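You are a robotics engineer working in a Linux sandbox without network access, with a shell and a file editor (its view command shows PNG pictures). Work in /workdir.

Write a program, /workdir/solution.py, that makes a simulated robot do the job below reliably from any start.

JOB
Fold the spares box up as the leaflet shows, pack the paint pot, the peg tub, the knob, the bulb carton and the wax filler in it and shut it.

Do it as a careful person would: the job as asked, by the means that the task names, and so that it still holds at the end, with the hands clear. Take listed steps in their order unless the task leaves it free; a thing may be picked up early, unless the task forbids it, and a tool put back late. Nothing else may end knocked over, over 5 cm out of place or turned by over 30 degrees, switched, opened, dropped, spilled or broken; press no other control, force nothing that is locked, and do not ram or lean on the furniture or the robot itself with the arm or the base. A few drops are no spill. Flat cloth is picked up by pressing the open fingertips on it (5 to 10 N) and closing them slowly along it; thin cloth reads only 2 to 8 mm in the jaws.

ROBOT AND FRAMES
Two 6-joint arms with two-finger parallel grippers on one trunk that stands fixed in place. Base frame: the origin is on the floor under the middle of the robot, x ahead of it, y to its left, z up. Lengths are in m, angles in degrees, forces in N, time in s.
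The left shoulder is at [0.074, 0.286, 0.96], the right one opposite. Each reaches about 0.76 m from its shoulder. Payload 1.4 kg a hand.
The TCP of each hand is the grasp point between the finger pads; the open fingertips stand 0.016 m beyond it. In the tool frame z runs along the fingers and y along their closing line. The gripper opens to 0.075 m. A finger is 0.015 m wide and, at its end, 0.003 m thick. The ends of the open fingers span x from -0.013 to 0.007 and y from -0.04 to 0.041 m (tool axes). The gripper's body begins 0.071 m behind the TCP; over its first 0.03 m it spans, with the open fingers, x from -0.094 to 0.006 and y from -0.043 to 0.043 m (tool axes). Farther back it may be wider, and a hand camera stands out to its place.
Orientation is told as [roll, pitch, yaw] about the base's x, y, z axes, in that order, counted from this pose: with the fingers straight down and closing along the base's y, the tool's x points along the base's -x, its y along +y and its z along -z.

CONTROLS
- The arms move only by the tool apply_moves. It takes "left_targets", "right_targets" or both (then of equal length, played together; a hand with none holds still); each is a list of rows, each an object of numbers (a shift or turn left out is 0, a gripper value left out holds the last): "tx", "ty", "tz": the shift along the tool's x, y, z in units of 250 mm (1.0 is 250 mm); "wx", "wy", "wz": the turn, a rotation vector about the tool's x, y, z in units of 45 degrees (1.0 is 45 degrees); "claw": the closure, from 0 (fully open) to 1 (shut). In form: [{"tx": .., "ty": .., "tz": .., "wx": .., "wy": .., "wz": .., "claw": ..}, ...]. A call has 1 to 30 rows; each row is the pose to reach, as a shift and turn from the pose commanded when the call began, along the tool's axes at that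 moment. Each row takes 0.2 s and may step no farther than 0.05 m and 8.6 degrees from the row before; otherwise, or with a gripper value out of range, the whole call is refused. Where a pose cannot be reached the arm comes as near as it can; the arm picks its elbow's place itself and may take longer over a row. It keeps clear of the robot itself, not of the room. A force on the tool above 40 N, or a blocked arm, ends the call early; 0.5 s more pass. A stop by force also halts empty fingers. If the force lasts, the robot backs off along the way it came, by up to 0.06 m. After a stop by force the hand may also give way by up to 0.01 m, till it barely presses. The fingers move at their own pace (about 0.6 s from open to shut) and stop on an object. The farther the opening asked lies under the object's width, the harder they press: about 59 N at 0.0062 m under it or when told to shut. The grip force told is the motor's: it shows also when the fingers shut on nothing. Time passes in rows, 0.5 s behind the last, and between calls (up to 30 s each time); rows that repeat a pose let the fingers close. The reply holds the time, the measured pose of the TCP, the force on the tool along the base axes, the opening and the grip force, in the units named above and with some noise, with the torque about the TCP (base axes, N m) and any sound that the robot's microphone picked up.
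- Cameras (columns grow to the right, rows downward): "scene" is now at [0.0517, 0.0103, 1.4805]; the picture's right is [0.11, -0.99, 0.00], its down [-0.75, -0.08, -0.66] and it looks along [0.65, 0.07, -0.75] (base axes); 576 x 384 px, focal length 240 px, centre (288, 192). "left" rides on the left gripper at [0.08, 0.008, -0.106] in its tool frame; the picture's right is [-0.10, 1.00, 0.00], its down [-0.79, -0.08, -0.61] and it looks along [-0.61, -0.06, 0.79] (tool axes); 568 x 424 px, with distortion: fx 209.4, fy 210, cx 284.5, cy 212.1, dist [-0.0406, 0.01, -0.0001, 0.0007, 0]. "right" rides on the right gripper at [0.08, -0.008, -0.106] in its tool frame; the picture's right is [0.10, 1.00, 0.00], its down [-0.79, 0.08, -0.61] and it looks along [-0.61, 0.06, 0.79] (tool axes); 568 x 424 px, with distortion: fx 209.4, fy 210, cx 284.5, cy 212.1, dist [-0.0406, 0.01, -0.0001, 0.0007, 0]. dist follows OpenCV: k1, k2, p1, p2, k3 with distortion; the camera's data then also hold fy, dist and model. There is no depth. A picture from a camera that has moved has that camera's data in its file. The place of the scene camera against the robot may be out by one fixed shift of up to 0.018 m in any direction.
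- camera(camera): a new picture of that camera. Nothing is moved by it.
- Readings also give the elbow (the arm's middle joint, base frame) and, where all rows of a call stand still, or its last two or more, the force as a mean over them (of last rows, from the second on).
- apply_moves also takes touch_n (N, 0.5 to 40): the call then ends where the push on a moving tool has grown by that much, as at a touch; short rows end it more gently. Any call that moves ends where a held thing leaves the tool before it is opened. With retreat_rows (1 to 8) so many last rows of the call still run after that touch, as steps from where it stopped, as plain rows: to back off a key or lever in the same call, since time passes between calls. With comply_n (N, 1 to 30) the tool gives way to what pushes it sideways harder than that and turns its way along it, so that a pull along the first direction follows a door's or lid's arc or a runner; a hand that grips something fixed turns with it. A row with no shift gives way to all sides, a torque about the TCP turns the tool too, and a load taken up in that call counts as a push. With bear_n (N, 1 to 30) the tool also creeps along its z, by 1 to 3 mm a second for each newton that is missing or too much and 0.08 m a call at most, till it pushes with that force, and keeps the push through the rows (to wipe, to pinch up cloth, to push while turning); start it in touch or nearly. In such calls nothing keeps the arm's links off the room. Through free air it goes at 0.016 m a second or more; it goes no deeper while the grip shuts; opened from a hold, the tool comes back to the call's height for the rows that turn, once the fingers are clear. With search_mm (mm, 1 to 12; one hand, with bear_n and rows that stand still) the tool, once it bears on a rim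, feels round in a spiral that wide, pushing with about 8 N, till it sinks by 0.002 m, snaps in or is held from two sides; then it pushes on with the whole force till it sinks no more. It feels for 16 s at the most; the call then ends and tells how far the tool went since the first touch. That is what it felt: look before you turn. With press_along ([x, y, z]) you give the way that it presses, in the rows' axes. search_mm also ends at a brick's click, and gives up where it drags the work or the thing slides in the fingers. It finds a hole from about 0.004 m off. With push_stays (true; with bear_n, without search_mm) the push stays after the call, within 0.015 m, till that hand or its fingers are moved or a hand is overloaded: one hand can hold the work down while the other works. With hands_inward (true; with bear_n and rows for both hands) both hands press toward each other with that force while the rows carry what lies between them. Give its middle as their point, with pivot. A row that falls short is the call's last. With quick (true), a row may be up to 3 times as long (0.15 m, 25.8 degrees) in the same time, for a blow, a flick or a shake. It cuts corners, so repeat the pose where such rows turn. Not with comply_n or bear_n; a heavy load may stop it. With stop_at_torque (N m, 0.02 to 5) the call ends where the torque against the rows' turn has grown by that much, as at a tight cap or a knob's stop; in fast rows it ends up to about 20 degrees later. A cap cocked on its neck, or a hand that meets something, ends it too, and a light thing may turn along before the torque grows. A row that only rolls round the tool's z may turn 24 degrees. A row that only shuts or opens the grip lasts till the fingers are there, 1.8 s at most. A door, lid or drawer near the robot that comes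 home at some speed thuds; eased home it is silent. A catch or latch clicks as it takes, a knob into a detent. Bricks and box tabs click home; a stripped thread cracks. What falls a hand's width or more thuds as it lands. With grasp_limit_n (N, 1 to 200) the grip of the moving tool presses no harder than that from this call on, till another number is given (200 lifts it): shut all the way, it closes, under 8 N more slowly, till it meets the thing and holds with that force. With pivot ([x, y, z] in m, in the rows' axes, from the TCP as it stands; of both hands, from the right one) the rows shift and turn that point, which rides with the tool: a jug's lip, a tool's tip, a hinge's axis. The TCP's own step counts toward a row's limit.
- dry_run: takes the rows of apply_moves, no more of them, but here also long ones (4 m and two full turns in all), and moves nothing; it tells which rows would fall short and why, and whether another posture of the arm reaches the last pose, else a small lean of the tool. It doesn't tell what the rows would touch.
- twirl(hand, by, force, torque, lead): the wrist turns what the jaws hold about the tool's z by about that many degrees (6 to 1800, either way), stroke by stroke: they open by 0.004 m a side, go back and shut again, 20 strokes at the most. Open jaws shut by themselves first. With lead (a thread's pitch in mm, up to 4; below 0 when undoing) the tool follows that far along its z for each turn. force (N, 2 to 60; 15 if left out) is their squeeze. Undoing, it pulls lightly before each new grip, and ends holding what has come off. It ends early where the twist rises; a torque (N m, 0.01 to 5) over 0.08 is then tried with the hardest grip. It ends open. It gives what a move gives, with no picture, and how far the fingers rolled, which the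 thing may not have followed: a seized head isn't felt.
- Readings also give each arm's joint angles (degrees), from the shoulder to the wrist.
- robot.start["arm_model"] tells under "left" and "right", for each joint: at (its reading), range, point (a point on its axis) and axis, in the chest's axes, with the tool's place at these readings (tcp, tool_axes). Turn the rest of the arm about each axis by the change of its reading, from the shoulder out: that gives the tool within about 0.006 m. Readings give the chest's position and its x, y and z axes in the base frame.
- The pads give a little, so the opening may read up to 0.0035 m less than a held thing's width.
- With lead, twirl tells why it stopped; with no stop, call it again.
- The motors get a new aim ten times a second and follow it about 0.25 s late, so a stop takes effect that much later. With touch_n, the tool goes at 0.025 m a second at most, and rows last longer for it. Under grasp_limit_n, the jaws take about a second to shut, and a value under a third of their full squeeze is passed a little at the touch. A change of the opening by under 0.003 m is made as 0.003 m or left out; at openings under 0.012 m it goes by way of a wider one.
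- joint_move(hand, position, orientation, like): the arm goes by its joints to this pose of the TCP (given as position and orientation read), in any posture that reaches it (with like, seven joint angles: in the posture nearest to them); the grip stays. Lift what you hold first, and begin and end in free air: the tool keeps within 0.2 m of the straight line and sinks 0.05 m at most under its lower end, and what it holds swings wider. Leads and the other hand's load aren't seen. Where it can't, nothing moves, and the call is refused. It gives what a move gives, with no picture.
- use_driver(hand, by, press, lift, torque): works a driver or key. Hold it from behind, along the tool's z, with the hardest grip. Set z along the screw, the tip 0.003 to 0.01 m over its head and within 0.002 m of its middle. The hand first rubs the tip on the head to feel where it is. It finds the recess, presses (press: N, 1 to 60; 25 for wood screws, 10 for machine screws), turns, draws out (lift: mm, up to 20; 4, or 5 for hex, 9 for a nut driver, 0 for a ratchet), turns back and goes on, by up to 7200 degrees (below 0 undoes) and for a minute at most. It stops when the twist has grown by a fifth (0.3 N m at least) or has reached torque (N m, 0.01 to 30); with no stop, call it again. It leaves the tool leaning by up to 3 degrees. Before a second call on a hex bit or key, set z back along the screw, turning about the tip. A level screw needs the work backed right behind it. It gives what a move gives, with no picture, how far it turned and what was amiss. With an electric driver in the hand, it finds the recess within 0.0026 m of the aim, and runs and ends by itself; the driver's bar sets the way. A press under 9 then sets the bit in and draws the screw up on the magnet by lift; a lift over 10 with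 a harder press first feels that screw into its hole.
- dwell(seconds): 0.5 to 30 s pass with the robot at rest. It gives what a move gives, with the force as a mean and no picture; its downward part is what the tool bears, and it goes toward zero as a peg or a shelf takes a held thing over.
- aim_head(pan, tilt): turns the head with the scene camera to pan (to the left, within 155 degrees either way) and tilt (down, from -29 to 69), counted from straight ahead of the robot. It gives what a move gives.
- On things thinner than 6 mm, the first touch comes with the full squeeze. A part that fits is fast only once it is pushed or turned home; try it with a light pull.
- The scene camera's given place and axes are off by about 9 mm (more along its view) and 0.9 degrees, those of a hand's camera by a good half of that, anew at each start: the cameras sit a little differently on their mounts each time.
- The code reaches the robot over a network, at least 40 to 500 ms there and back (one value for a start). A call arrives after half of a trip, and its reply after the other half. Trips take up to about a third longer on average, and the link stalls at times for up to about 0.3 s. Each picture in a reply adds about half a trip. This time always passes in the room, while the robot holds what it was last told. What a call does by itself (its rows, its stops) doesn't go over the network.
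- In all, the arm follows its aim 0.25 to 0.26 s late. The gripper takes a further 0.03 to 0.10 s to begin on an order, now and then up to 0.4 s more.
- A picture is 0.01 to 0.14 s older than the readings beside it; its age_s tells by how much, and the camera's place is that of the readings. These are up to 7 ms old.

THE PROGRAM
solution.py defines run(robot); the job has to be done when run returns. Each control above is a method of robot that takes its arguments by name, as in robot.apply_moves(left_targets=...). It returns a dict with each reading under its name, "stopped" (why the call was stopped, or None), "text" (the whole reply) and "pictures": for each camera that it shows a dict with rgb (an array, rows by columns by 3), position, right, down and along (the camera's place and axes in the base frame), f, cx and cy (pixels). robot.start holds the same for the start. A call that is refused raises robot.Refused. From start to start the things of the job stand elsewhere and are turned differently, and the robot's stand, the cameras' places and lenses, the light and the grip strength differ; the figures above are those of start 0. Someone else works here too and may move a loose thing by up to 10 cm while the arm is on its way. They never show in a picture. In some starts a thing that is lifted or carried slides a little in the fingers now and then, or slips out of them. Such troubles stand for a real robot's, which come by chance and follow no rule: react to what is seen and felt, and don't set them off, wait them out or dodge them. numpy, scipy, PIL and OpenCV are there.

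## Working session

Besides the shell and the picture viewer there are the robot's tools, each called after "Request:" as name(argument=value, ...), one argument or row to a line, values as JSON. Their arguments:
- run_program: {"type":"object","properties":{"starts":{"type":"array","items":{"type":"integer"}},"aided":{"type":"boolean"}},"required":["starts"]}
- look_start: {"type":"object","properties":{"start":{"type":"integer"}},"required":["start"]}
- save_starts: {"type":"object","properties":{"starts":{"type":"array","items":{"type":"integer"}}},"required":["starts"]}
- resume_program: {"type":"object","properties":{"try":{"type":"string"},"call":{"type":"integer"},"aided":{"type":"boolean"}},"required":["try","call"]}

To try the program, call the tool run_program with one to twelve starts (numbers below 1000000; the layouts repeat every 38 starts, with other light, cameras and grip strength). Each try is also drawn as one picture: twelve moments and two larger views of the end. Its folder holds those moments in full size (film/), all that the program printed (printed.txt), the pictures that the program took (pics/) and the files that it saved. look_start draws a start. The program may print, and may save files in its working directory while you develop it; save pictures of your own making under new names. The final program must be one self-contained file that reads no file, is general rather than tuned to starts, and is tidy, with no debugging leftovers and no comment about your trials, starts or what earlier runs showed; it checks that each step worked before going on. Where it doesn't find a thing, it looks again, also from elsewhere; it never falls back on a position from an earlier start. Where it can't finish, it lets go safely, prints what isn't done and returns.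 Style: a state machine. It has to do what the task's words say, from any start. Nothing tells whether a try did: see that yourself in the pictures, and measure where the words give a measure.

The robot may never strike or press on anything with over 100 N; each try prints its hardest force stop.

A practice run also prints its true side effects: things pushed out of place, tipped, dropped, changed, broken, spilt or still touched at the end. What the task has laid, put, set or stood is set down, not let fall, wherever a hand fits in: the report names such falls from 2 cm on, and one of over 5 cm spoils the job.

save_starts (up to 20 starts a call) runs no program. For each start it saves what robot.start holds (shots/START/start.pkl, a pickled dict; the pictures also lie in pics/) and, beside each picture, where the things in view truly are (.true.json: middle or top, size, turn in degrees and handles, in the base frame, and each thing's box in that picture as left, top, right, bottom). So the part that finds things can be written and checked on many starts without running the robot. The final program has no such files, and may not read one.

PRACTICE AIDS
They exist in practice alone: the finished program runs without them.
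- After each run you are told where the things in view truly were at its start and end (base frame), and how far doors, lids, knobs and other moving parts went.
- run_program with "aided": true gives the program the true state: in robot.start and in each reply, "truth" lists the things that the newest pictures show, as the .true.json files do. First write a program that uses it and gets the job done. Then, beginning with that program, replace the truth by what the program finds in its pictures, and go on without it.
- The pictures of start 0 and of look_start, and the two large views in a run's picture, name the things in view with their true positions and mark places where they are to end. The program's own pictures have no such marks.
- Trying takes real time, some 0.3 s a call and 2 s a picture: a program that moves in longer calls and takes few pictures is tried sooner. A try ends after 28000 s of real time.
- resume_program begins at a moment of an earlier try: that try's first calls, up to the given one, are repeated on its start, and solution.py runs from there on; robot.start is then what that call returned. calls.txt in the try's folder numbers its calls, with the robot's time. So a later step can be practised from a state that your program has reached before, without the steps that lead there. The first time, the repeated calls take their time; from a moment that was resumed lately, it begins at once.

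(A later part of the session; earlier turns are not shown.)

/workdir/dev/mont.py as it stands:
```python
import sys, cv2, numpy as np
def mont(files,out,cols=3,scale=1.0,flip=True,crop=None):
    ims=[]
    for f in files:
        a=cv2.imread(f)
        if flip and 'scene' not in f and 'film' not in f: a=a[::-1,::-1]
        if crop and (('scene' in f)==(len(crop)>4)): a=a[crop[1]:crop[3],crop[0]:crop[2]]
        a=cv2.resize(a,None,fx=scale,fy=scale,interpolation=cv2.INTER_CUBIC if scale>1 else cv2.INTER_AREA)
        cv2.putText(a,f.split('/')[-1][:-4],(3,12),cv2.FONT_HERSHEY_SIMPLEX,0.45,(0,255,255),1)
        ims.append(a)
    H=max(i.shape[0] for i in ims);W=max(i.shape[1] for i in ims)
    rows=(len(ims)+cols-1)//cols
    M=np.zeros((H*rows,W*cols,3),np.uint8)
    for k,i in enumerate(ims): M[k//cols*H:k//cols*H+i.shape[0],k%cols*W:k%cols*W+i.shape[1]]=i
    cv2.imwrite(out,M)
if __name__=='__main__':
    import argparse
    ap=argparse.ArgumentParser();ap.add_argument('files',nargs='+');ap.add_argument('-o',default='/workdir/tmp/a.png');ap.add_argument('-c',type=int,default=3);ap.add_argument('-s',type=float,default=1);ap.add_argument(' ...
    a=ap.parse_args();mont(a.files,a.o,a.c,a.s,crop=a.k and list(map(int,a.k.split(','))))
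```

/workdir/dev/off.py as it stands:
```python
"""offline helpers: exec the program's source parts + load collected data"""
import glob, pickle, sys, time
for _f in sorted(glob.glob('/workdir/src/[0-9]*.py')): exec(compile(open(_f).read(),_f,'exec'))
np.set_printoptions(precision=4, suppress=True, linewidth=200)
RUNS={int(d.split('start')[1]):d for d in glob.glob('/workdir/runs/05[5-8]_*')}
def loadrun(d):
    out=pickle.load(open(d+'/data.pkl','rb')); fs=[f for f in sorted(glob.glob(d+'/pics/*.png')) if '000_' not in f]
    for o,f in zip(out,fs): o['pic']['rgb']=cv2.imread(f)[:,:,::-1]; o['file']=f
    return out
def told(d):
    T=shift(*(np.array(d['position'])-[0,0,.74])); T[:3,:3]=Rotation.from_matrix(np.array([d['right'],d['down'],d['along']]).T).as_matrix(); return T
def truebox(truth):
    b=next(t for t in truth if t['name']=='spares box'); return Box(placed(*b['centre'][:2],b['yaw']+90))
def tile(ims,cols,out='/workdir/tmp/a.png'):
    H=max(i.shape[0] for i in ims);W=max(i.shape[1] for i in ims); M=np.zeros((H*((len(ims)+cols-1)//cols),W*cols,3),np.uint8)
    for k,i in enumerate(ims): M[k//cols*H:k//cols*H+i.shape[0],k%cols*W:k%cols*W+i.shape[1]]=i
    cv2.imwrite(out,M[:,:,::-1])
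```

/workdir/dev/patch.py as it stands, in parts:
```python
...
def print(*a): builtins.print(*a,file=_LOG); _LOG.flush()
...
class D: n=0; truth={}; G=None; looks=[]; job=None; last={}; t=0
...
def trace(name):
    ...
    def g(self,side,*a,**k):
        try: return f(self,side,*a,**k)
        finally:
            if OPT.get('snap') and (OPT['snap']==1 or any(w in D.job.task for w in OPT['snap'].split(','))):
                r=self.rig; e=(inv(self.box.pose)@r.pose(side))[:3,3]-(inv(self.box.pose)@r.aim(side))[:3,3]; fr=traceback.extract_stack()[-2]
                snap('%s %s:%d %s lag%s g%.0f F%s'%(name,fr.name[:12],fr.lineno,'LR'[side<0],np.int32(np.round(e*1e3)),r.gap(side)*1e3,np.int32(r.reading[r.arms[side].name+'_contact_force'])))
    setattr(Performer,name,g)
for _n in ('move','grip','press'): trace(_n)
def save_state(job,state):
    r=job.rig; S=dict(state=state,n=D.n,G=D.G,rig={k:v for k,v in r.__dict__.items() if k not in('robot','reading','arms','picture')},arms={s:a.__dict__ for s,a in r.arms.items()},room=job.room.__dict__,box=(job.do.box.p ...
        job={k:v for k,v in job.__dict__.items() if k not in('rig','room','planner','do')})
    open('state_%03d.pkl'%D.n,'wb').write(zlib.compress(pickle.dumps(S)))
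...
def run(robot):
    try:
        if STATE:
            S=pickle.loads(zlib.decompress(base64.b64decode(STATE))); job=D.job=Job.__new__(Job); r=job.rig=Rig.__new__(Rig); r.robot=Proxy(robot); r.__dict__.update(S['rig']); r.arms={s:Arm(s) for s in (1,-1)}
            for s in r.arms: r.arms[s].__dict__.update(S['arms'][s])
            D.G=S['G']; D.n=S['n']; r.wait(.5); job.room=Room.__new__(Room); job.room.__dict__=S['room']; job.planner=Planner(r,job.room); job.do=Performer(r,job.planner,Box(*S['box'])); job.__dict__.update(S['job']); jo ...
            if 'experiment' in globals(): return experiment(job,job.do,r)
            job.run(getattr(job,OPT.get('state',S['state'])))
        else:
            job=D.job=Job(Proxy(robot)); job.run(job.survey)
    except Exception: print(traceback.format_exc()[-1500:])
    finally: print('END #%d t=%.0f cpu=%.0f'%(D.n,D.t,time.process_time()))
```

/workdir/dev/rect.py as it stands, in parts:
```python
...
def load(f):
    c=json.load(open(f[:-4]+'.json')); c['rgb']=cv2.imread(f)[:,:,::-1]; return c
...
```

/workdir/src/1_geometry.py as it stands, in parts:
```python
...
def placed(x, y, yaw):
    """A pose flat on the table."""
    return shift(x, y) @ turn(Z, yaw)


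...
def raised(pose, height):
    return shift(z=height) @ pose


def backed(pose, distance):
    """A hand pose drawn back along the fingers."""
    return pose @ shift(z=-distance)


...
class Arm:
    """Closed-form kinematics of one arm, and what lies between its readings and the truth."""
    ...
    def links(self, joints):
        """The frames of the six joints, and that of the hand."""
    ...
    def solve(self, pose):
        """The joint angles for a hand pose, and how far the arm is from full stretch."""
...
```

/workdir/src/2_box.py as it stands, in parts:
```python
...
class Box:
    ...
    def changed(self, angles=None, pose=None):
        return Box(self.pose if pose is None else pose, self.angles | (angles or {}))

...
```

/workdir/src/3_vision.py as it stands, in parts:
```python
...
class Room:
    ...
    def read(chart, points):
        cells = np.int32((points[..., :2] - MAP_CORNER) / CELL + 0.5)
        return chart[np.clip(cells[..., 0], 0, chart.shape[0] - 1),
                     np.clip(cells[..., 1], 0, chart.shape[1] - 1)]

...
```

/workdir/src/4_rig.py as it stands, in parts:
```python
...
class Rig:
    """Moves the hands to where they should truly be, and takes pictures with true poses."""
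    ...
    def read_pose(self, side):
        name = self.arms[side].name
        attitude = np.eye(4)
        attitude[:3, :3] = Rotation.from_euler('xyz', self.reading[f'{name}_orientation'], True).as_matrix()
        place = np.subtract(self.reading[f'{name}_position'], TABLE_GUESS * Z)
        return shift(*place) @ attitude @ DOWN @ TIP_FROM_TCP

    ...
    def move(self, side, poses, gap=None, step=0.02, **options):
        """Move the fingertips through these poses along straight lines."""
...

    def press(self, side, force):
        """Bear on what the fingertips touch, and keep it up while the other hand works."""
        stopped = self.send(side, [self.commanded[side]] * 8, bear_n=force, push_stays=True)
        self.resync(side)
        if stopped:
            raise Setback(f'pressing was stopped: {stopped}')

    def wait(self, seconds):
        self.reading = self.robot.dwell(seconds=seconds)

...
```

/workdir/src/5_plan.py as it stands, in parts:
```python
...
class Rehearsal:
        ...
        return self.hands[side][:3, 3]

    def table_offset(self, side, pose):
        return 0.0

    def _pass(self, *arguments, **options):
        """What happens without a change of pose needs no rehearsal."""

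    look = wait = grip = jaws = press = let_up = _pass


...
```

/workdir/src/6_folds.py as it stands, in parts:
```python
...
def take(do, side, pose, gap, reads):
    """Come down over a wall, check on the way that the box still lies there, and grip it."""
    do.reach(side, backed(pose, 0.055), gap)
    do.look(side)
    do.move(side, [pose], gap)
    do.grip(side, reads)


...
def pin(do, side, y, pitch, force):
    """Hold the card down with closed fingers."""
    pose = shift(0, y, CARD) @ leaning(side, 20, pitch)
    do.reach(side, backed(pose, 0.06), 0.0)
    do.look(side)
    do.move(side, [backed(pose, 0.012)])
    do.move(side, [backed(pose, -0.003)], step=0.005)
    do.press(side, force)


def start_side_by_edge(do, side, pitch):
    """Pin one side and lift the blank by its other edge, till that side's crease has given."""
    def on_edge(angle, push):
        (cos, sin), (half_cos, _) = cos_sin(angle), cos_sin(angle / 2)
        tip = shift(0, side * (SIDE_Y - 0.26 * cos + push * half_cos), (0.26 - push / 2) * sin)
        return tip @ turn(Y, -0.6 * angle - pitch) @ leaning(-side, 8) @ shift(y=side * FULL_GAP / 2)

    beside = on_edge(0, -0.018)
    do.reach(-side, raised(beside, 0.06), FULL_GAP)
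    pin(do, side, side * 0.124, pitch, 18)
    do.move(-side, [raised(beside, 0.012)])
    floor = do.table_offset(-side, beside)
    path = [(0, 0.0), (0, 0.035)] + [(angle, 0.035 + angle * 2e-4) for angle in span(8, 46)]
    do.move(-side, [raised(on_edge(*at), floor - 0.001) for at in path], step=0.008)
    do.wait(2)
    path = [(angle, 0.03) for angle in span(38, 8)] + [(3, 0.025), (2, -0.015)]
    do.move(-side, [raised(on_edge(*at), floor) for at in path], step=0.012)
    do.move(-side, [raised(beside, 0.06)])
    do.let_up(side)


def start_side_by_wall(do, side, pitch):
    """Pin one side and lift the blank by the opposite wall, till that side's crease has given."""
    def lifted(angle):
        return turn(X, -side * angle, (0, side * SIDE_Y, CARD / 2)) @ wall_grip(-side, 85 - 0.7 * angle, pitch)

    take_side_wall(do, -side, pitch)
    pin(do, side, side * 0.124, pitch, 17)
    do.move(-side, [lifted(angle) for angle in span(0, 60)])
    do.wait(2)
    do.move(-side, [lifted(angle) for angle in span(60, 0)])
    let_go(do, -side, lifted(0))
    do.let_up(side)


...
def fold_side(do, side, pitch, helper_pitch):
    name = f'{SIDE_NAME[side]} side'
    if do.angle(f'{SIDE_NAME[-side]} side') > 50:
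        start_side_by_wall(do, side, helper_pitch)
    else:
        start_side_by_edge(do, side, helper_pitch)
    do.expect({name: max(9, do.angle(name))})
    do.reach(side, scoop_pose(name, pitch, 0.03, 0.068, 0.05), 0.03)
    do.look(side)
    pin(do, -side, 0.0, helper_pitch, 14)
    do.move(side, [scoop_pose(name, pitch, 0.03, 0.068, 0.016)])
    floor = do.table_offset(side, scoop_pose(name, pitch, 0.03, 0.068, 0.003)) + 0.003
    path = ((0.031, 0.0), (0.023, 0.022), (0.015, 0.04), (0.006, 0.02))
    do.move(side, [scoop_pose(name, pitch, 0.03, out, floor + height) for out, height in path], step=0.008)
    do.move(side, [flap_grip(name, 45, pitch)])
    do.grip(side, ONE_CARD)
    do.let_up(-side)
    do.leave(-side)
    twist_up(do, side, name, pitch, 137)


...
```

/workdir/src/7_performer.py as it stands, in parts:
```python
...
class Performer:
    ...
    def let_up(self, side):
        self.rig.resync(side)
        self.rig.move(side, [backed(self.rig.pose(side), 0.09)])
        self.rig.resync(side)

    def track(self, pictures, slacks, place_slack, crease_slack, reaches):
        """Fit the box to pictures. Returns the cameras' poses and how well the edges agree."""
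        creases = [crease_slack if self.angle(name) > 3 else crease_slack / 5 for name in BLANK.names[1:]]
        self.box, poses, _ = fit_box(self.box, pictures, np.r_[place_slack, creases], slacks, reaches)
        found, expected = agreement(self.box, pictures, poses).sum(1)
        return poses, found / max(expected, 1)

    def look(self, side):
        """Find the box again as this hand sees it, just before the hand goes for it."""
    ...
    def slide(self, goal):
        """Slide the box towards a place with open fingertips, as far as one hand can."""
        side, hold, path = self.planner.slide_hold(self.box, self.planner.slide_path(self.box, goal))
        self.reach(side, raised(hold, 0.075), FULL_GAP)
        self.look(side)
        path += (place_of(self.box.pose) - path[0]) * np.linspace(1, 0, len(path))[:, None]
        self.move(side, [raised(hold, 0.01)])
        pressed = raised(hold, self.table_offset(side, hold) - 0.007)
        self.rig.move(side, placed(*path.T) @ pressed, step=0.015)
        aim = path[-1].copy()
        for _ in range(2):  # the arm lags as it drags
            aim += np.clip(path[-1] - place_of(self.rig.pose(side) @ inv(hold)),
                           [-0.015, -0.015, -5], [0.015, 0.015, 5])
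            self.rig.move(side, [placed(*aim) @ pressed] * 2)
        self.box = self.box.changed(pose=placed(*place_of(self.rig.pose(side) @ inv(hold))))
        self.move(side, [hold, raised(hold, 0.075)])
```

```bash
cd /workdir; dev/lg 059 | cut -c1-220
```

```text
--- runs/059_start1
== survey #0 t=0
gauge (-0.008 -0.001 0.6)
== calibrate #4 t=9
 inspect #45 (0.427 0.204 7.9) err -0 -2 -0.2   
  choose 1 room 10 [0.427 0.202 7.686] 20 30
  choose 15225 room 25 [0.37 0.2  6.  ] 20 15
 look #48 (0.427 0.204 7.9) err 1 -2 -0.4   
  #50 move slide:1512 L lag[0 0 3] g75 F[0 1 0]   
  #52 move table_offset:1460 L lag[ 2 -2  4] g75 F[0 0 2]   
  #57 move slide:1521 L lag[ 0  1 -2] g75 F[2 0 0] (0.382 0.205 7.2)  
 inspect #61 (0.382 0.204 7.2) err -0 0 -0.1   
== left side #61 t=111 (0.381 0.205 7.1) {'pitch': 20, 'helper_pitch': 15}
 look #65 (0.382 0.205 7.2) err -0 1 0.0   
  #67 move pin:1198 L lag[1 0 2] g0 F[0 0 1]   
  #69 move pin:1199 L lag[0 0 3] g0 F[0 0 1]   
  #71 press pin:1200 L lag[0 0 0] g0 F[-5  4 17] (0.383 0.204 7.3)  
  #73 move start_side_b:1213 R lag[1 2 4] g75 F[0 0 1]   
  #75 move table_offset:1460 R lag[1 3 7] g75 F[0 0 2]   
  #78 move start_side_b:1216 R lag[ -1 -46   3] g75 F[ -3 -13   2] (0.379 0.231 6.6) tilt 42 LS=42 FW=3 RS=7 BW=12
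  #81 move start_side_b:1219 R lag[-1 -1 -3] g75 F[ 2  1 -1] (0.384 0.203 7.3) tilt 1 LS=1 FW=1 RS=1 BW=0
  #83 move start_side_b:1220 R lag[-1  0 -6] g75 F[0 0 0]  tilt 1 
 look #87 (0.383 0.203 7.3) err 0 -0 0.1  LS=9 
 look #90 (0.383 0.203 7.3) err 2 1 0.2   
  #92 move pin:1198 R lag[2 0 2] g0 F[-4 -5  0]   
  #94 move pin:1199 R lag[2 0 4] g0 F[-1 -2  0]   
  #96 press pin:1200 R lag[0 0 0] g0 F[-1 -4  6] (0.391 0.218 5.9)  
  #98 move fold_side:1265 L lag[3 3 3] g30 F[-1  0  0]   
  #100 move table_offset:1460 L lag[2 1 4] g30 F[-1  0  2]   
  #102 move fold_side:1268 L lag[ 9 23 -8] g30 F[0 4 0] (0.393 0.221 5.4)  LS=46
  #104 move fold_side:1269 L lag[ 8 10 -2] g30 F[ 0  0 -1]   LS=33
  #106 grip fold_side:1270 L lag[ 8 12 -3] g2 F[0 3 0]   LS=47
  #110 move twist_up:1247 L lag[ 5 -2  2] g2 F[-1  1  0] (0.400 0.203 10.0) tilt 1 LS=135 LBE=-1
  #113 move twist_up:1249 L lag[4 1 2] g2 F[ 1  0 -1] (0.394 0.206 7.6) tilt 3 LFE=-1 LS=88 BW=2 LID=1
  #116 move twist_up:1252 L lag[ 0  2 -1] g25 F[-1  0 -1]   LS=79 FW=-0 BW=0 LID=-0
 inspect #120 (0.394 0.206 8.1) err -1 -1 -0.1   
  choose 1 room -20 [0.393 0.204 7.937]
  choose 15225 room 8 [ 0.333  0.17  24.   ] 30 0
 look #123 (0.394 0.205 8.1) err 2 -3 -0.4   
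  #125 move slide:1512 L lag[1 0 3] g75 F[0 0 0]   
  #127 move table_offset:1460 L lag[ 2 -1  5] g75 F[-1  0  3]   
  #132 move slide:1521 L lag[ 1  3 -1] g75 F[ 0  0 -1] (0.342 0.174 11.7)  
 inspect #136 (0.342 0.174 11.7) err 1 0 0.0   
  choose 1 room -20 [ 0.343  0.174 11.718]
  choose 15225 room 8 [ 0.333  0.17  24.   ] 30 0
 look #139 (0.342 0.174 11.7) err 2 -4 -0.4   
  #141 move slide:1512 L lag[ 1 -1  3] g75 F[0 0 1]   
  #143 move table_offset:1460 L lag[ 1 -1  5] g75 F[0 0 3]   
  #148 move slide:1521 L lag[ 1  3 -1] g75 F[ 0  0 -1] (0.334 0.169 12.6)  
 inspect #152 (0.334 0.169 12.6) err 0 -0 -0.3   
  choose 1 room -20 [ 0.334  0.169 12.276]
  choose 15225 room 8 [ 0.333  0.17  24.   ] 30 0
 look #155 (0.334 0.169 12.6) err 2 -3 -0.5   
  #157 move slide:1512 L lag[ 0 -1  2] g75 F[1 0 0]   
  #159 move table_offset:1460 L lag[ 1 -2  5] g75 F[-1  0  4]   
  #164 move slide:1521 L lag[ 0  2 -2] g75 F[ 0  0 -1]   
 inspect #168 (0.334 0.168 12.3) err 0 1 -0.0   
  choose 1 room -20 [ 0.334  0.169 12.312]
  choose 15225 room 8 [ 0.333  0.17  24.   ] 30 0
 look #171 (0.334 0.168 12.2) err 2 -3 -0.1   
  #173 move slide:1512 L lag[ 1 -2  2] g75 F[0 1 0]   
  #175 move table_offset:1460 L lag[ 2 -2  5] g75 F[0 0 4]   
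  #180 move slide:1521 L lag[ 1  3 -2] g75 F[ 0 -1  0]   
 inspect #184 (0.334 0.168 12.3) err -0 0 -0.0   
  choose 1 room -20 [ 0.334  0.169 12.308]
  choose 15225 room 8 [ 0.333  0.17  24.   ] 30 0
 look #187 (0.334 0.168 12.2) err 2 -3 -0.1   
  #189 move slide:1512 L lag[ 0 -1  2] g75 F[0 1 0]   
  #191 move table_offset:1460 L lag[0 0 5] g75 F[-1  0  4]   
  #196 move slide:1521 L lag[ 2  3 -3] g75 F[ 0  0 -1]   
 inspect #200 (0.334 0.168 12.3) err 0 0 0.0   
  choose 1 room -20 [ 0.334  0.169 12.37 ]
  choose 15225 room 8 [ 0.333  0.17  24.   ] 30 0
 look #203 (0.334 0.168 12.4) err 2 -3 -0.2   
  #205 move slide:1512 L lag[ 1 -1  1] g75 F[0 0 1]   
  #207 move table_offset:1460 L lag[ 1 -2  5] g75 F[0 0 3]   
  #212 move slide:1521 L lag[ 1  3 -3] g75 F[0 0 0]   
 inspect #216 (0.334 0.168 12.6) err 0 1 -0.3   
  choose 1 room -20 [ 0.334  0.169 12.296]
  choose 15225 room 8 [ 0.333  0.17  24.   ] 30 0
== right side #216 t=320 (0.334 0.169 12.3) None
== give_up #216 t=320
Not done: right side.
END #216 t=320 cpu=37
--- runs/059_start14
== survey #0 t=0
gauge (0.008 -0.012 0.7)
== calibrate #4 t=10
 inspect #44 (0.403 0.030 16.7) err 0 -1 -0.3   
  choose 1 room 4 [ 0.403  0.029 16.491] 20 15
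  choose 15225 room 28 [0.408 0.035 6.   ] 20 15
 look #47 (0.403 0.030 16.7) err 0 0 -0.2   
  #49 move slide:1512 L lag[0 0 3] g75 F[-1  1  1]   
  #51 move table_offset:1460 L lag[ 0 -2  5] g75 F[0 0 1]   
  #56 move slide:1521 L lag[-2 -2 -4] g75 F[0 1 0] (0.405 0.033 16.5)  
 inspect #60 (0.405 0.033 16.4) err 0 -0 -0.2   
  choose 1 room 7 [ 0.405  0.032 16.267] 20 15
  choose 15225 room 28 [0.408 0.035 6.   ] 20 15
 look #63 (0.405 0.033 16.5) err 1 1 -0.2   
  #65 move slide:1512 L lag[-1 -2  3] g75 F[-1  0  0]   
  #67 move table_offset:1460 L lag[-1 -3  5] g75 F[0 0 3]   
  #72 move slide:1521 L lag[-2 -2 -5] g75 F[0 0 0] (0.406 0.037 16.0)  
 inspect #76 (0.407 0.037 16.1) err -0 -0 -0.2   
  choose 1 room 10 [ 0.406  0.037 15.872] 20 15
  choose 15225 room 28 [ 0.42  0.05 12.  ] 20 15
 look #79 (0.406 0.037 16.0) err -1 0 -0.3   
  #81 move slide:1512 L lag[ 1 -3  4] g75 F[0 0 0]   
  #83 move table_offset:1460 L lag[ 0 -3  5] g75 F[0 0 3]   
  #88 move slide:1521 L lag[-3  0 -5] g75 F[2 0 0] (0.412 0.043 15.7)  
 inspect #92 (0.411 0.043 15.6) err -0 -0 -0.1   
== left side #92 t=154 (0.411 0.043 15.5) {'pitch': 20, 'helper_pitch': 15}
 look #96 (0.412 0.043 15.7) err -0 -1 -0.2   
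  #98 move pin:1198 L lag[-4  1  0] g0 F[-1  0  1]   
  #100 move pin:1199 L lag[-4  0  4] g0 F[0 1 3]   
  #102 press pin:1200 L lag[0 0 0] g0 F[-4  5 16] (0.420 0.036 15.4)  
  #104 move start_side_b:1213 R lag[1 3 1] g75 F[0 0 0] (0.422 0.034 15.4)  
  #106 move table_offset:1460 R lag[1 2 6] g75 F[0 0 2] (0.424 0.032 15.4)  
  #109 move start_side_b:1216 R lag[  1 -61  -3] g75 F[ 0 -6  5] (0.417 0.056 14.7) tilt 40 LS=39 FW=2 BW=11 RS=10
  #112 move start_side_b:1219 R lag[-3 -1 -2] g75 F[2 0 0] (0.424 0.032 15.2) tilt 2 LS=2 FW=1 BW=0 RS=1
  #114 move start_side_b:1220 R lag[-2 -1 -4] g75 F[1 1 0]  tilt 2 
 look #118 (0.419 0.035 15.8) err 0 1 -0.2  LS=10 
 look #121 (0.419 0.035 15.8) err 0 1 -0.0   
  #123 move pin:1198 R lag[-3 -1  2] g0 F[-1 -1  0]   
  #125 move pin:1199 R lag[-2 -2  4] g0 F[-1 -1  1]   
  #127 press pin:1200 R lag[0 0 0] g0 F[ 0 -2  7] (0.430 0.051 15.4)  
  #129 move fold_side:1265 L lag[0 4 1] g30 F[0 0 1] (0.431 0.054 15.4)  
  #131 move table_offset:1460 L lag[1 3 5] g30 F[-2  1  5] (0.433 0.058 15.0)  
  #132 apply_moves stopped in row 4 (left hand): the force on the tool passed its limit at 40 N (the readings are from after the stop); the commanded pose is now the measured one stops so far: 1, the hardest at 40 N
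  #133 move fold_side:1268 L lag[0 0 0] g30 F[0 0 0] (0.435 0.060 15.4)  
Setback: the left hand was stopped: stopped in row 4 (left hand): the force on the tool passed its limit at 40 N (the readings are from after the stop); the commanded pose is now the measured one.
== give_up #133 t=200
Not done: left side.
END #133 t=200 cpu=18
--- runs/059_start9
== survey #0 t=0
gauge (-0.003 0.006 0.4)
== calibrate #4 t=9
 inspect #44 (0.330 0.229 27.9) err -0 -1 -0.2   
  choose 1 room -20 [ 0.33   0.228 27.697]
  choose 15225 room 28 [0.383 0.2   6.   ] 20 15
 look #47 (0.330 0.229 27.9) err 1 -1 -0.4   
  #49 move slide:1512 L lag[-1 -2  1] g75 F[0 1 0]   
  #51 move table_offset:1460 L lag[ 0 -2  4] g75 F[-1  0  4]   
  #56 move slide:1521 L lag[ 0  3 -3] g75 F[-1  0  0] (0.373 0.195 29.4)  
 inspect #60 (0.373 0.195 29.3) err -0 -1 -0.0   
  choose 1 room -20 [ 0.373  0.195 29.246]
  choose 15225 room 28 [0.383 0.2   6.   ] 20 15
 look #63 (0.373 0.195 29.4) err 1 -1 -0.3   
  #65 move slide:1512 L lag[ 1 -1  3] g75 F[0 0 1]   
  #67 move table_offset:1460 L lag[ 1 -1  4] g75 F[0 0 4]   
  #72 move slide:1521 L lag[ 0  2 -2] g75 F[0 0 0] (0.376 0.189 29.5)  
 inspect #76 (0.376 0.189 29.5) err -1 -0 -0.1   
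  choose 1 room -20 [ 0.375  0.189 29.379]
  choose 15225 room 28 [0.383 0.185 6.   ] 20 15
 look #79 (0.376 0.189 29.5) err 1 -2 -0.4   
  #81 move slide:1512 L lag[1 0 3] g75 F[-1  1  0]   
  #83 move table_offset:1460 L lag[ 1 -1  4] g75 F[-1  0  3]   
  #88 move slide:1521 L lag[-1  2 -3] g75 F[ 1 -1  0] (0.376 0.182 29.6)  
 inspect #92 (0.376 0.182 29.7) err -1 -1 -0.4   
  choose 1 room -20 [ 0.375  0.181 29.284]
  choose 15225 room 28 [0.383 0.185 6.   ] 20 15
 look #95 (0.376 0.182 29.6) err 1 -2 -0.5   
  #97 move slide:1512 L lag[-2 -1  1] g75 F[1 0 1]   
  #99 move table_offset:1460 L lag[-1 -2  5] g75 F[0 0 1]   
  #104 move slide:1521 L lag[ 0  2 -4] g75 F[0 0 0] (0.376 0.177 29.7)  
 inspect #108 (0.376 0.177 29.8) err -0 -0 -0.5   
  choose 1 room -20 [ 0.376  0.177 29.326]
  choose 15225 room 28 [0.383 0.185 6.   ] 20 15
 look #111 (0.376 0.177 29.7) err 1 -2 -0.5   
  #113 move slide:1512 L lag[ 1 -2  1] g75 F[-1  0  0]   
  #115 move table_offset:1460 L lag[ 0 -1  4] g75 F[-1  0  3]   
  #120 move slide:1521 L lag[ 1  2 -3] g75 F[0 0 0]   
 inspect #124 (0.377 0.177 29.6) err -1 -0 -0.3   
  choose 1 room -20 [ 0.376  0.177 29.354]
  choose 15225 room 28 [0.383 0.185 6.   ] 20 15
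 look #127 (0.377 0.177 29.7) err 0 -2 -0.5   
  #129 move slide:1512 L lag[ 0 -1  1] g75 F[0 0 0]   
  #131 move table_offset:1460 L lag[ 0 -2  4] g75 F[-2  1  4]   
  #136 move slide:1521 L lag[-3 -1 -4] g75 F[ 0 -1  0] (0.382 0.188 28.8)  
 inspect #140 (0.381 0.188 28.8) err -1 -1 -0.6   
  choose 1 room -20 [ 0.381  0.187 28.184]
  choose 15225 room 28 [0.383 0.185 6.   ] 20 15
== left side #140 t=227 (0.381 0.187 28.2) None
== give_up #140 t=227
Not done: left side.
END #140 t=227 cpu=32
```

```bash
cd /workdir; python3 - <<'E'
s=open('src/4_rig.py').read()
a=s.index('    def press(self'); b=s.index('    def wait(self')
s=s[:a]+s[b:]
open('src/4_rig.py','w').write(s)
s=open('src/7_performer.py').read()
a=s.index('    def press(self'); b=s.index('    def track(self')
s=s[:a]+'''    def pressing(self, side, pose, force):
        """Where to aim a hand so that it stays at this pose and presses down with this force."""
        return raised(pose, -force / 700)

    def press(self, side, pose, force):
        self.rig.move(side, [self.pressing(side, self.box.pose @ pose, force)], step=0.005)

'''+s[b:]
a=s.index('        self.move(side, [raised(hold, 0.01)])')
s=s[:a]+'''        self.move(side, [raised(hold, 0.01)])
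        self.press(side, hold, 13)
        self.rig.move(side, [self.pressing(side, placed(*place) @ hold, 13) for place in path], step=0.015)
        self.box = self.box.changed(pose=placed(*path[-1]))
        self.move(side, [hold], step=0.004)
        self.move(side, [raised(hold, 0.075)])


'''
open('src/7_performer.py','w').write(s)
s=open('src/6_folds.py').read()
s=s.replace('''    do.move(side, [backed(pose, 0.012)])
    do.move(side, [backed(pose, -0.003)], step=0.005)
    do.press(side, force)
''','''    do.move(side, [raised(pose, 0.01)])
    do.press(side, pose, force)
    return pose


def unpin(do, side, pose):
    do.move(side, [pose], step=0.008)
    do.move(side, [backed(pose, 0.07)])
''')
s=s.replace("    pin(do, side, side * 0.124, pitch, 18)","    pinned = pin(do, side, side * 0.124, pitch, 18)").replace("    pin(do, side, side * 0.124, pitch, 17)","    pinned = pin(do, side, side * 0.124, pitch, 17)")
s=s.replace("do.let_up(side)","unpin(do, side, pinned)")
s=s.replace('''    do.look(side)
    pin(do, -side, 0.0, helper_pitch, 14)
''','''    pinned = pin(do, -side, 0.0, helper_pitch, 12)
    do.look(side)
''').replace("do.let_up(-side)","unpin(do, -side, pinned)")
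open('src/6_folds.py','w').write(s)
s=open('src/5_plan.py').read()
s=s.replace("press = let_up = _pass","press = _pass")
open('src/5_plan.py','w').write(s)
s=open('dev/patch.py').read()
s=s.replace('''def save_state''','''_send=Rig.send; D.moves=[]
def send(self,side,poses,gap=None,**k):
    out=_send(self,side,poses,gap,**k); n=self.arms[side].name
    if not out: D.moves.append((D.n,side,self.commanded[side],self.read_pose(side),self.reading[n+'_contact_force'],self.reading[n+'_ft_torque']))
    return out
Rig.send=send
def save_state''')
s=s.replace("    finally: print('END","    finally: pickle.dump(D.moves,open('moves.pkl','wb')); print('END")
s=s.replace("fr.name[:12],fr.lineno","fr.name[:10],fr.lineno%100")
open('dev/patch.py','w').write(s)
E
dev/build truth=1 snap=1 setbacks=1 "until=left front ear"
```

```text
(no output)
```

Request:
run_program(
  starts=[14,9],
  aided=true,
)

```text
start 14: the program ran to its end; ended at 267 s after 180 calls; force stops 1, the hardest at 40 N; side effects: none; picture: runs/060_start14/film.png
truly, at the start (base frame, m): spares box middle [0.395, 0.037, 0.741], turned -74.0 degrees; paint pot middle [0.708, -0.201, 0.77], turned -90.0 degrees; spares box inside top [0.396, 0.037, 0.743], turned -74.0 degrees; peg tub middle [0.686, -0.285, 0.765], turned -90.0 degrees; knob middle [0.621, -0.201, 0.766], turned -90.0 degrees; bulb carton middle [0.591, -0.283, 0.768], turned -82.0 degrees; wax filler middle [0.518, -0.221, 0.762], turned -95.0 degrees; spares box wall top middle [0.272, 0.002, 0.741], turned to -0.0 degrees (shut 90.0, open 0.0); spares box front wall middle [0.298, 0.009, 0.741], turned to -0.0 degrees (shut 90.0, open 0.0); spares box inner wall middle [0.247, -0.006, 0.741], turned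 to 0.0 degrees (shut 90.0, open 0.0); spares box left front ear middle [0.26, 0.133, 0.741], turned to -0.0 degrees (shut 90.0, open 0.0); spares box right front ear middle [0.332, -0.116, 0.741], turned to -0.0 degrees (shut 90.0, open 0.0); spares box left side middle [0.358, 0.162, 0.741], turned to 0.0 degrees (shut 90.0, open 0.0); spares box right side middle [0.431, -0.088, 0.741], turned to 0.0 degrees (shut 90.0, open 0.0); spares box back wall middle [0.491, 0.065, 0.741], turned to -0.0 degrees (shut 90.0, open 0.0); spares box left back ear middle [0.454, 0.189, 0.741], turned to 0.0 degrees (shut 90.0, open 0.0)
truly, at the end (base frame, m): spares box middle [0.404, 0.033, 0.742], turned -75.0 degrees; paint pot middle [0.708, -0.201, 0.77], turned -90.0 degrees; spares box inside top [0.406, 0.034, 0.743], turned -75.0 degrees; knob middle [0.621, -0.201, 0.766], turned -90.0 degrees; bulb carton middle [0.591, -0.283, 0.768], turned -82.0 degrees; wax filler middle [0.518, -0.221, 0.762], turned -95.0 degrees; spares box left side middle [0.369, 0.158, 0.745], turned to 9.5 degrees (shut 90.0, open 0.0); spares box front wall middle [0.307, 0.006, 0.742], turned to 0.9 degrees (shut 90.0, open 0.0); spares box back wall middle [0.501, 0.06, 0.742], turned to 0.0 degrees (shut 90.0, open 0.0); spares box left back ear middle [0.466, 0.185, 0.746], turned to 0.4 degrees (shut 90.0, open 0.0); spares box left front ear middle [0.271, 0.131, 0.745], turned to 0.1 degrees (shut 90.0, open 0.0); spares box right side middle [0.438, -0.092, 0.742], turned to 1.0 degrees (shut 90.0, open 0.0); spares box wall top middle [0.281, -0.001, 0.742], turned to -0.0 degrees (shut 90.0, open 0.0); spares box inner wall middle [0.256, -0.008, 0.743], turned to -0.0 degrees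 (shut 90.0, open 0.0); spares box right back ear middle [0.535, -0.066, 0.742], turned to 0.0 degrees (shut 90.0, open 0.0); spares box right front ear middle [0.34, -0.119, 0.742], turned to -0.0 degrees (shut 90.0, open 0.0)
truly, parts that move: spares box wall top turns from 90 (shut) to 0 (open) degrees: -0 at the start, -0 to -0 on the way, -0 at the end; spares box front wall turns from 90 (shut) to 0 (open) degrees: -0 at the start, -0 to 3.6 on the way, 0.9 at the end; spares box inner wall turns from 90 (shut) to 0 (open) degrees: 0 at the start, 0 to 0 on the way, -0 at the end; spares box left front ear turns from 90 (shut) to 0 (open) degrees: -0 at the start, -0 to 0.1 on the way, 0.1 at the end; spares box right front ear turns from 90 (shut) to 0 (open) degrees: -0 at the start, -0 to -0 on the way, -0 at the end; spares box left side turns from 90 (shut) to 0 (open) degrees: 0 at the start, 0 to 38.8 on the way, 9.5 at the end; spares box right side turns from 90 (shut) to 0 (open) degrees: 0 at the start, 0 to 9.9 on the way, 1 at the end; spares box back wall turns from 90 (shut) to 0 (open) degrees: -0 at the start, -0 to 11.3 on the way, 0 at the end

start 9: the program ran to its end; ended at 228 s after 140 calls; force stops 0; side effects: none; picture: runs/060_start9/film.png
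truly, at the start (base frame, m): spares box middle [0.334, 0.22, 0.741], turned -62.0 degrees; paint pot middle [0.488, -0.136, 0.77], turned 99.0 degrees; spares box inside top [0.336, 0.221, 0.743], turned -62.0 degrees; peg tub middle [0.496, -0.049, 0.765], turned 99.0 degrees; knob middle [0.574, -0.122, 0.766], turned 99.0 degrees; bulb carton middle [0.59, -0.036, 0.768], turned 107.0 degrees; wax filler middle [0.672, -0.086, 0.762], turned 94.0 degrees; spares box front wall middle [0.245, 0.174, 0.741], turned to -0.0 degrees (shut 90.0, open 0.0); spares box wall top middle [0.221, 0.161, 0.741], turned to -0.0 degrees (shut 90.0, open 0.0); spares box inner wall middle [0.198, 0.149, 0.741], turned to -0.0 degrees (shut 90.0, open 0.0); spares box right front ear middle [0.303, 0.057, 0.741], turned to -0.0 degrees (shut 90.0, open 0.0); spares box right side middle [0.394, 0.105, 0.741], turned to 0.0 degrees (shut 90.0, open 0.0); spares box back wall middle [0.423, 0.266, 0.741], turned to -0.0 degrees (shut 90.0, open 0.0); spares box left front ear middle [0.183, 0.288, 0.741], turned to -0.0 degrees (shut 90.0, open 0.0); spares box left side middle [0.274, 0.335, 0.741], turned to 0.0 degrees (shut 90.0, open 0.0); spares box right back ear middle [0.483, 0.151, 0.741], turned to 0.0 degrees (shut 90.0, open 0.0)
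truly, at the end (base frame, m): spares box middle [0.374, 0.187, 0.742], turned -61.0 degrees; paint pot middle [0.488, -0.136, 0.77], turned 99.0 degrees; spares box inside top [0.376, 0.188, 0.743], turned -61.0 degrees; peg tub middle [0.496, -0.049, 0.765], turned 99.0 degrees; knob middle [0.574, -0.122, 0.766], turned 99.0 degrees; bulb carton middle [0.59, -0.036, 0.768], turned 107.0 degrees; wax filler middle [0.672, -0.086, 0.762], turned 94.0 degrees; spares box left side middle [0.311, 0.301, 0.742], turned to 0.0 degrees (shut 90.0, open 0.0); spares box left back ear middle [0.398, 0.349, 0.742], turned to 0.0 degrees (shut 90.0, open 0.0); spares box back wall middle [0.462, 0.236, 0.742], turned to -0.0 degrees (shut 90.0, open 0.0); spares box left front ear middle [0.222, 0.251, 0.742], turned to 0.0 degrees (shut 90.0, open 0.0); spares box left lid wing middle [0.489, 0.389, 0.742], turned to 0.0 degrees (shut 90.0, open 0.0); spares box front wall middle [0.287, 0.139, 0.742], turned to 0.0 degrees (shut 90.0, open 0.0); spares box lid middle [0.545, 0.282, 0.741], turned to -0.0 degrees (shut 90.0, open 0.0); spares box wall top middle [0.263, 0.125, 0.742], turned to -0.0 degrees (shut 90.0, open 0.0); spares box inner wall middle [0.24, 0.113, 0.742], turned to -0.0 degrees (shut 90.0, open 0.0)
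truly, parts that move: spares box front wall turns from 90 (shut) to 0 (open) degrees: -0 at the start, -0 to -0 on the way, 0 at the end; spares box wall top turns from 90 (shut) to 0 (open) degrees: -0 at the start, -0 to -0 on the way, -0 at the end; spares box inner wall turns from 90 (shut) to 0 (open) degrees: -0 at the start, -0 to -0 on the way, -0 at the end; spares box right front ear turns from 90 (shut) to 0 (open) degrees: -0 at the start, -0 to -0 on the way, 0 at the end; spares box right side turns from 90 (shut) to 0 (open) degrees: 0 at the start, 0 to 0 on the way, 0 at the end; spares box back wall turns from 90 (shut) to 0 (open) degrees: -0 at the start, -0 to -0 on the way, -0 at the end; spares box left front ear turns from 90 (shut) to 0 (open) degrees: -0 at the start, -0 to -0 on the way, 0 at the end; spares box left side turns from 90 (shut) to 0 (open) degrees: 0 at the start, 0 to 0 on the way, 0 at the end
```

```bash
cd /workdir; dev/lg 060 | cut -c1-150 | grep -v "slide:\|choose 1 " | head -130
```

```text
--- runs/060_start14
== survey #0 t=0
gauge (0.008 -0.012 0.7)
== calibrate #4 t=10
 inspect #44 (0.403 0.030 16.7) err 0 -1 -0.3   
  choose 15225 room 28 [0.408 0.035 6.   ] 20 15
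 look #47 (0.403 0.030 16.7) err 0 0 -0.2   
 inspect #60 (0.403 0.030 16.6) err 0 -0 -0.1   
  choose 15225 room 28 [0.408 0.035 6.   ] 20 15
 look #63 (0.403 0.030 16.6) err 0 0 -0.1   
 inspect #76 (0.404 0.030 16.6) err 0 -0 -0.1   
  choose 15225 room 28 [0.408 0.035 6.   ] 20 15
 look #79 (0.404 0.030 16.7) err 1 0 -0.1   
 inspect #92 (0.404 0.030 16.7) err -0 -1 -0.2   
  choose 15225 room 28 [0.408 0.035 6.   ] 20 15
 look #95 (0.404 0.030 16.7) err -0 -0 -0.2   
 inspect #108 (0.405 0.031 16.5) err 0 -1 -0.1   
  choose 15225 room 28 [0.408 0.035 6.   ] 20 15
 look #111 (0.405 0.031 16.5) err 0 0 -0.1   
 inspect #124 (0.405 0.032 16.4) err -0 -1 -0.1   
  choose 15225 room 28 [0.408 0.035 6.   ] 20 15
 look #127 (0.405 0.032 16.5) err -0 -0 -0.2   
 inspect #140 (0.405 0.032 16.4) err 1 -0 -0.1   
  choose 15225 room 28 [0.408 0.035 6.   ] 20 15
== left side #140 t=219 (0.405 0.031 16.4) {'pitch': 20, 'helper_pitch': 15}
 look #144 (0.405 0.032 16.5) err -0 -1 -0.1   
  #146 move pin:91 L lag[-2  1  0] g0 F[0 0 0]   
  #148 press pin:92 L lag[  8 -11  25] g0 F[-6  5 23] (0.414 0.023 16.2)  
  #150 move start_side:11 R lag[0 1 2] g75 F[0 0 1]   
  #152 move table_offs:58 R lag[1 1 6] g75 F[-1  0  3]   
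  #155 move start_side:14 R lag[  1 -62  -6] g75 F[ 0 -8  4] (0.408 0.045 15.7) tilt 39 LS=39 FW=4 BW=11 RS=10
  #158 move start_side:17 R lag[-1  0 -2] g75 F[0 0 0] (0.415 0.022 16.2) tilt 2 LS=2 FW=1 BW=0 RS=1
  #160 move start_side:18 R lag[-2  0 -2] g75 F[-3  0  0]  tilt 2 
  #162 move unpin:97 L lag[ 6 -9  4] g0 F[1 0 0] (0.412 0.025 16.2)  LS=6
  #164 move unpin:98 L lag[-2 -3 -1] g0 F[1 0 0]   LS=10
 look #168 (0.411 0.025 16.2) err 1 1 -0.2   
  #170 move pin:91 R lag[-1 -1  1] g0 F[ 0 -1  0]   
  #172 press pin:92 R lag[ 2  1 17] g0 F[-3 -4  8]   
 look #174 (0.412 0.026 16.2) err 1 -0 -0.4   
  #176 move fold_side:63 L lag[-1  1  0] g30 F[0 0 2]   
  #178 move table_offs:58 L lag[-1 -1  5] g30 F[-3  5  9]   
  #179 apply_moves stopped in row 4 (left hand): the force on the tool passed its limit at 40 N (the readings are from after the stop); the commanded 
  #180 move fold_side:66 L lag[0 0 0] g30 F[0 0 0]   
Setback: the left hand was stopped: stopped in row 4 (left hand): the force on the tool passed its limit at 40 N (the readings are from after the stop
== give_up #180 t=267
Not done: left side.
END #180 t=267 cpu=37
--- runs/060_start9
== survey #0 t=0
gauge (-0.003 0.007 0.4)
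== calibrate #4 t=9
 inspect #44 (0.330 0.229 27.9) err -0 -1 -0.1   
  choose 15225 room 28 [0.383 0.2   6.   ] 20 15
 look #47 (0.330 0.229 27.9) err 1 -1 -0.3   
 inspect #60 (0.360 0.207 29.3) err -0 -1 -0.3   
  choose 15225 room 28 [0.383 0.2   6.   ] 20 15
 look #63 (0.360 0.207 29.1) err 1 -2 -0.4   
 inspect #76 (0.365 0.201 29.5) err -1 -1 -0.3   
  choose 15225 room 28 [0.383 0.2   6.   ] 20 15
 look #79 (0.365 0.201 29.5) err 1 -2 -0.6   
 inspect #92 (0.367 0.199 29.5) err -1 -1 -0.2   
  choose 15225 room 28 [0.383 0.2   6.   ] 20 15
 look #95 (0.367 0.199 29.4) err 1 -2 -0.4   
 inspect #108 (0.368 0.198 29.4) err -1 -1 -0.1   
  choose 15225 room 28 [0.383 0.2   6.   ] 20 15
 look #111 (0.368 0.198 29.5) err 1 -1 -0.4   
 inspect #124 (0.370 0.197 29.5) err -1 -1 -0.2   
  choose 15225 room 28 [0.383 0.2   6.   ] 20 15
 look #127 (0.369 0.197 29.5) err 0 -1 -0.4   
 inspect #140 (0.370 0.197 29.7) err -1 -1 -0.4   
  choose 15225 room 28 [0.383 0.2   6.   ] 20 15
== left side #140 t=227 (0.369 0.196 29.3) None
== give_up #140 t=227
Not done: left side.
END #140 t=227 cpu=35
```

```bash
cd /workdir; dev/lg 060_start9 8 13 | cut -c1-150; cat > tmp/m1.py <<'E'
exec(open('dev/off.py').read())
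for d in sorted(glob.glob('runs/060*')):
    M=pickle.load(open(d+'/moves.pkl','rb'))
    for side in (1,-1):
        arm=Arm(side); Q=[];T=[]
        for n,s,C,Rd,F,Mo in M:
            if s!=side: continue
            q=arm.solve(Rd)[0]; dq=q-arm.solve(C)[0]; fr=arm.links(q); tcp=backed(fr[-1],.016)[:3,3]
            tau=[(f[:3,:3]@a)@(np.cross(tcp-f[:3,3],F)+Mo) for f,a in zip(fr,arm.axes)]
            Q.append(np.radians(dq)); T.append(tau)
            if 50<n<58: print(n,dq.round(1),np.round(tau,2),F,Mo)
        Q,T=np.array(Q),np.array(T)
        k=(Q*T).sum(0)/(Q*Q).sum(0); print(d,side,'k',k.round(1),'res',(T-k*Q).std(0).round(2),'maxtau',abs(T).max(0).round(1))
E
python3 tmp/m1.py; python3 dev/mont.py runs/060_start14/pics/17[4-9]*png runs/060_start14/pics/18*png -c 3 -s 0.9
```

```text
--- runs/060_start9
  #49 move slide:9 L lag[ 0 -1  1] g75 F[0 0 1]   
  #51 press slide:10 L lag[ 1 -2 16] g75 F[-1 -1 15]   
  #54 move slide:13 L lag[-14  18   3] g75 F[-2  0  4] (0.357 0.209 29.2)  
  #56 move slide:14 L lag[-1  3 -2] g75 F[ 0  0 -1] (0.360 0.207 29.1)  
 inspect #60 (0.360 0.207 29.3) err -0 -1 -0.3   
  choose 1 room -20 [ 0.36   0.206 29.004]
52 [ 0.7 -2.  -1.   2.6 -0.4  1.8] [ 0.53 -3.08 -1.61  0.04 -0.01  0.16] [-0.9, -1.3, 7.5] [-0.02, 0.04, 0.15]
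53 [ 0.3 -0.  -0.3 -0.1 -0.4  0.5] [ 0.52 -0.24 -0.54 -0.38 -0.21  0.  ] [0.3, -1.9, -0.2] [-0.01, -0.01, 0.05]
55 [ 0.3  0.3  0.4 -0.5 -0.4  0.3] [ 0.13  0.48  0.29 -0.01 -0.13  0.05] [-0.4, -0.2, -1.2] [-0.03, -0.01, 0.04]
57 [ 0.4 -0.2  0.5 -0.6  0.   0.1] [-0.16 -0.21 -0.6  -0.39  0.02 -0.07] [1.4, 0.6, 1.1] [-0.02, -0.01, 0.0]
runs/060_start14 1 k [47.5 75.  53.5  5.8  9.6  4.1] res [0.29 0.61 0.44 0.26 0.12 0.06] maxtau [1.4 5.6 2.5 0.8 0.8 0.2]
runs/060_start14 -1 k [62.8 53.2 56.6 10.6  9.6  7.3] res [0.35 0.55 0.54 0.4  0.13 0.06] maxtau [3.1 2.7 1.4 1.1 1.6 0.5]
52 [ 0.1 -2.8  0.2 11.2  4.2  2.8] [-0.28 -3.43  0.79  2.14  0.65  0.46] [-7.6, 3.2, 16.7] [-0.19, -0.34, 0.0]
53 [ 0.  -0.2  0.5  4.1  2.5  1.3] [ 0.06 -1.06  0.12  0.55  0.14  0.15] [-2.3, 0.4, 4.8] [0.01, -0.08, 0.04]
55 [ 0.2  0.3  0.5 -0.2  1.   0.3] [ 0.02  0.59  0.45  0.04 -0.03  0.01] [-0.2, 0.0, -1.8] [0.04, -0.03, 0.0]
57 [ 0.3  0.   0.4 -0.2  0.3 -0.2] [-0.05 -0.2  -0.64 -0.42 -0.02 -0.05] [1.7, 0.1, 1.2] [0.01, 0.03, 0.01]
runs/060_start9 1 k [10.7 71.4 26.6 10.8  5.5  7.5] res [0.22 0.52 0.41 0.25 0.11 0.07] maxtau [0.5 4.2 1.2 2.1 0.6 0.5]
runs/060_start9 -1 k [-12.3  -9.6  15.8 -14.7   1.9  -1.9] res [0.19 0.21 0.32 0.18 0.14 0.03] maxtau [0.3 0.3 0.5 0.5 0.4 0.1]
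```

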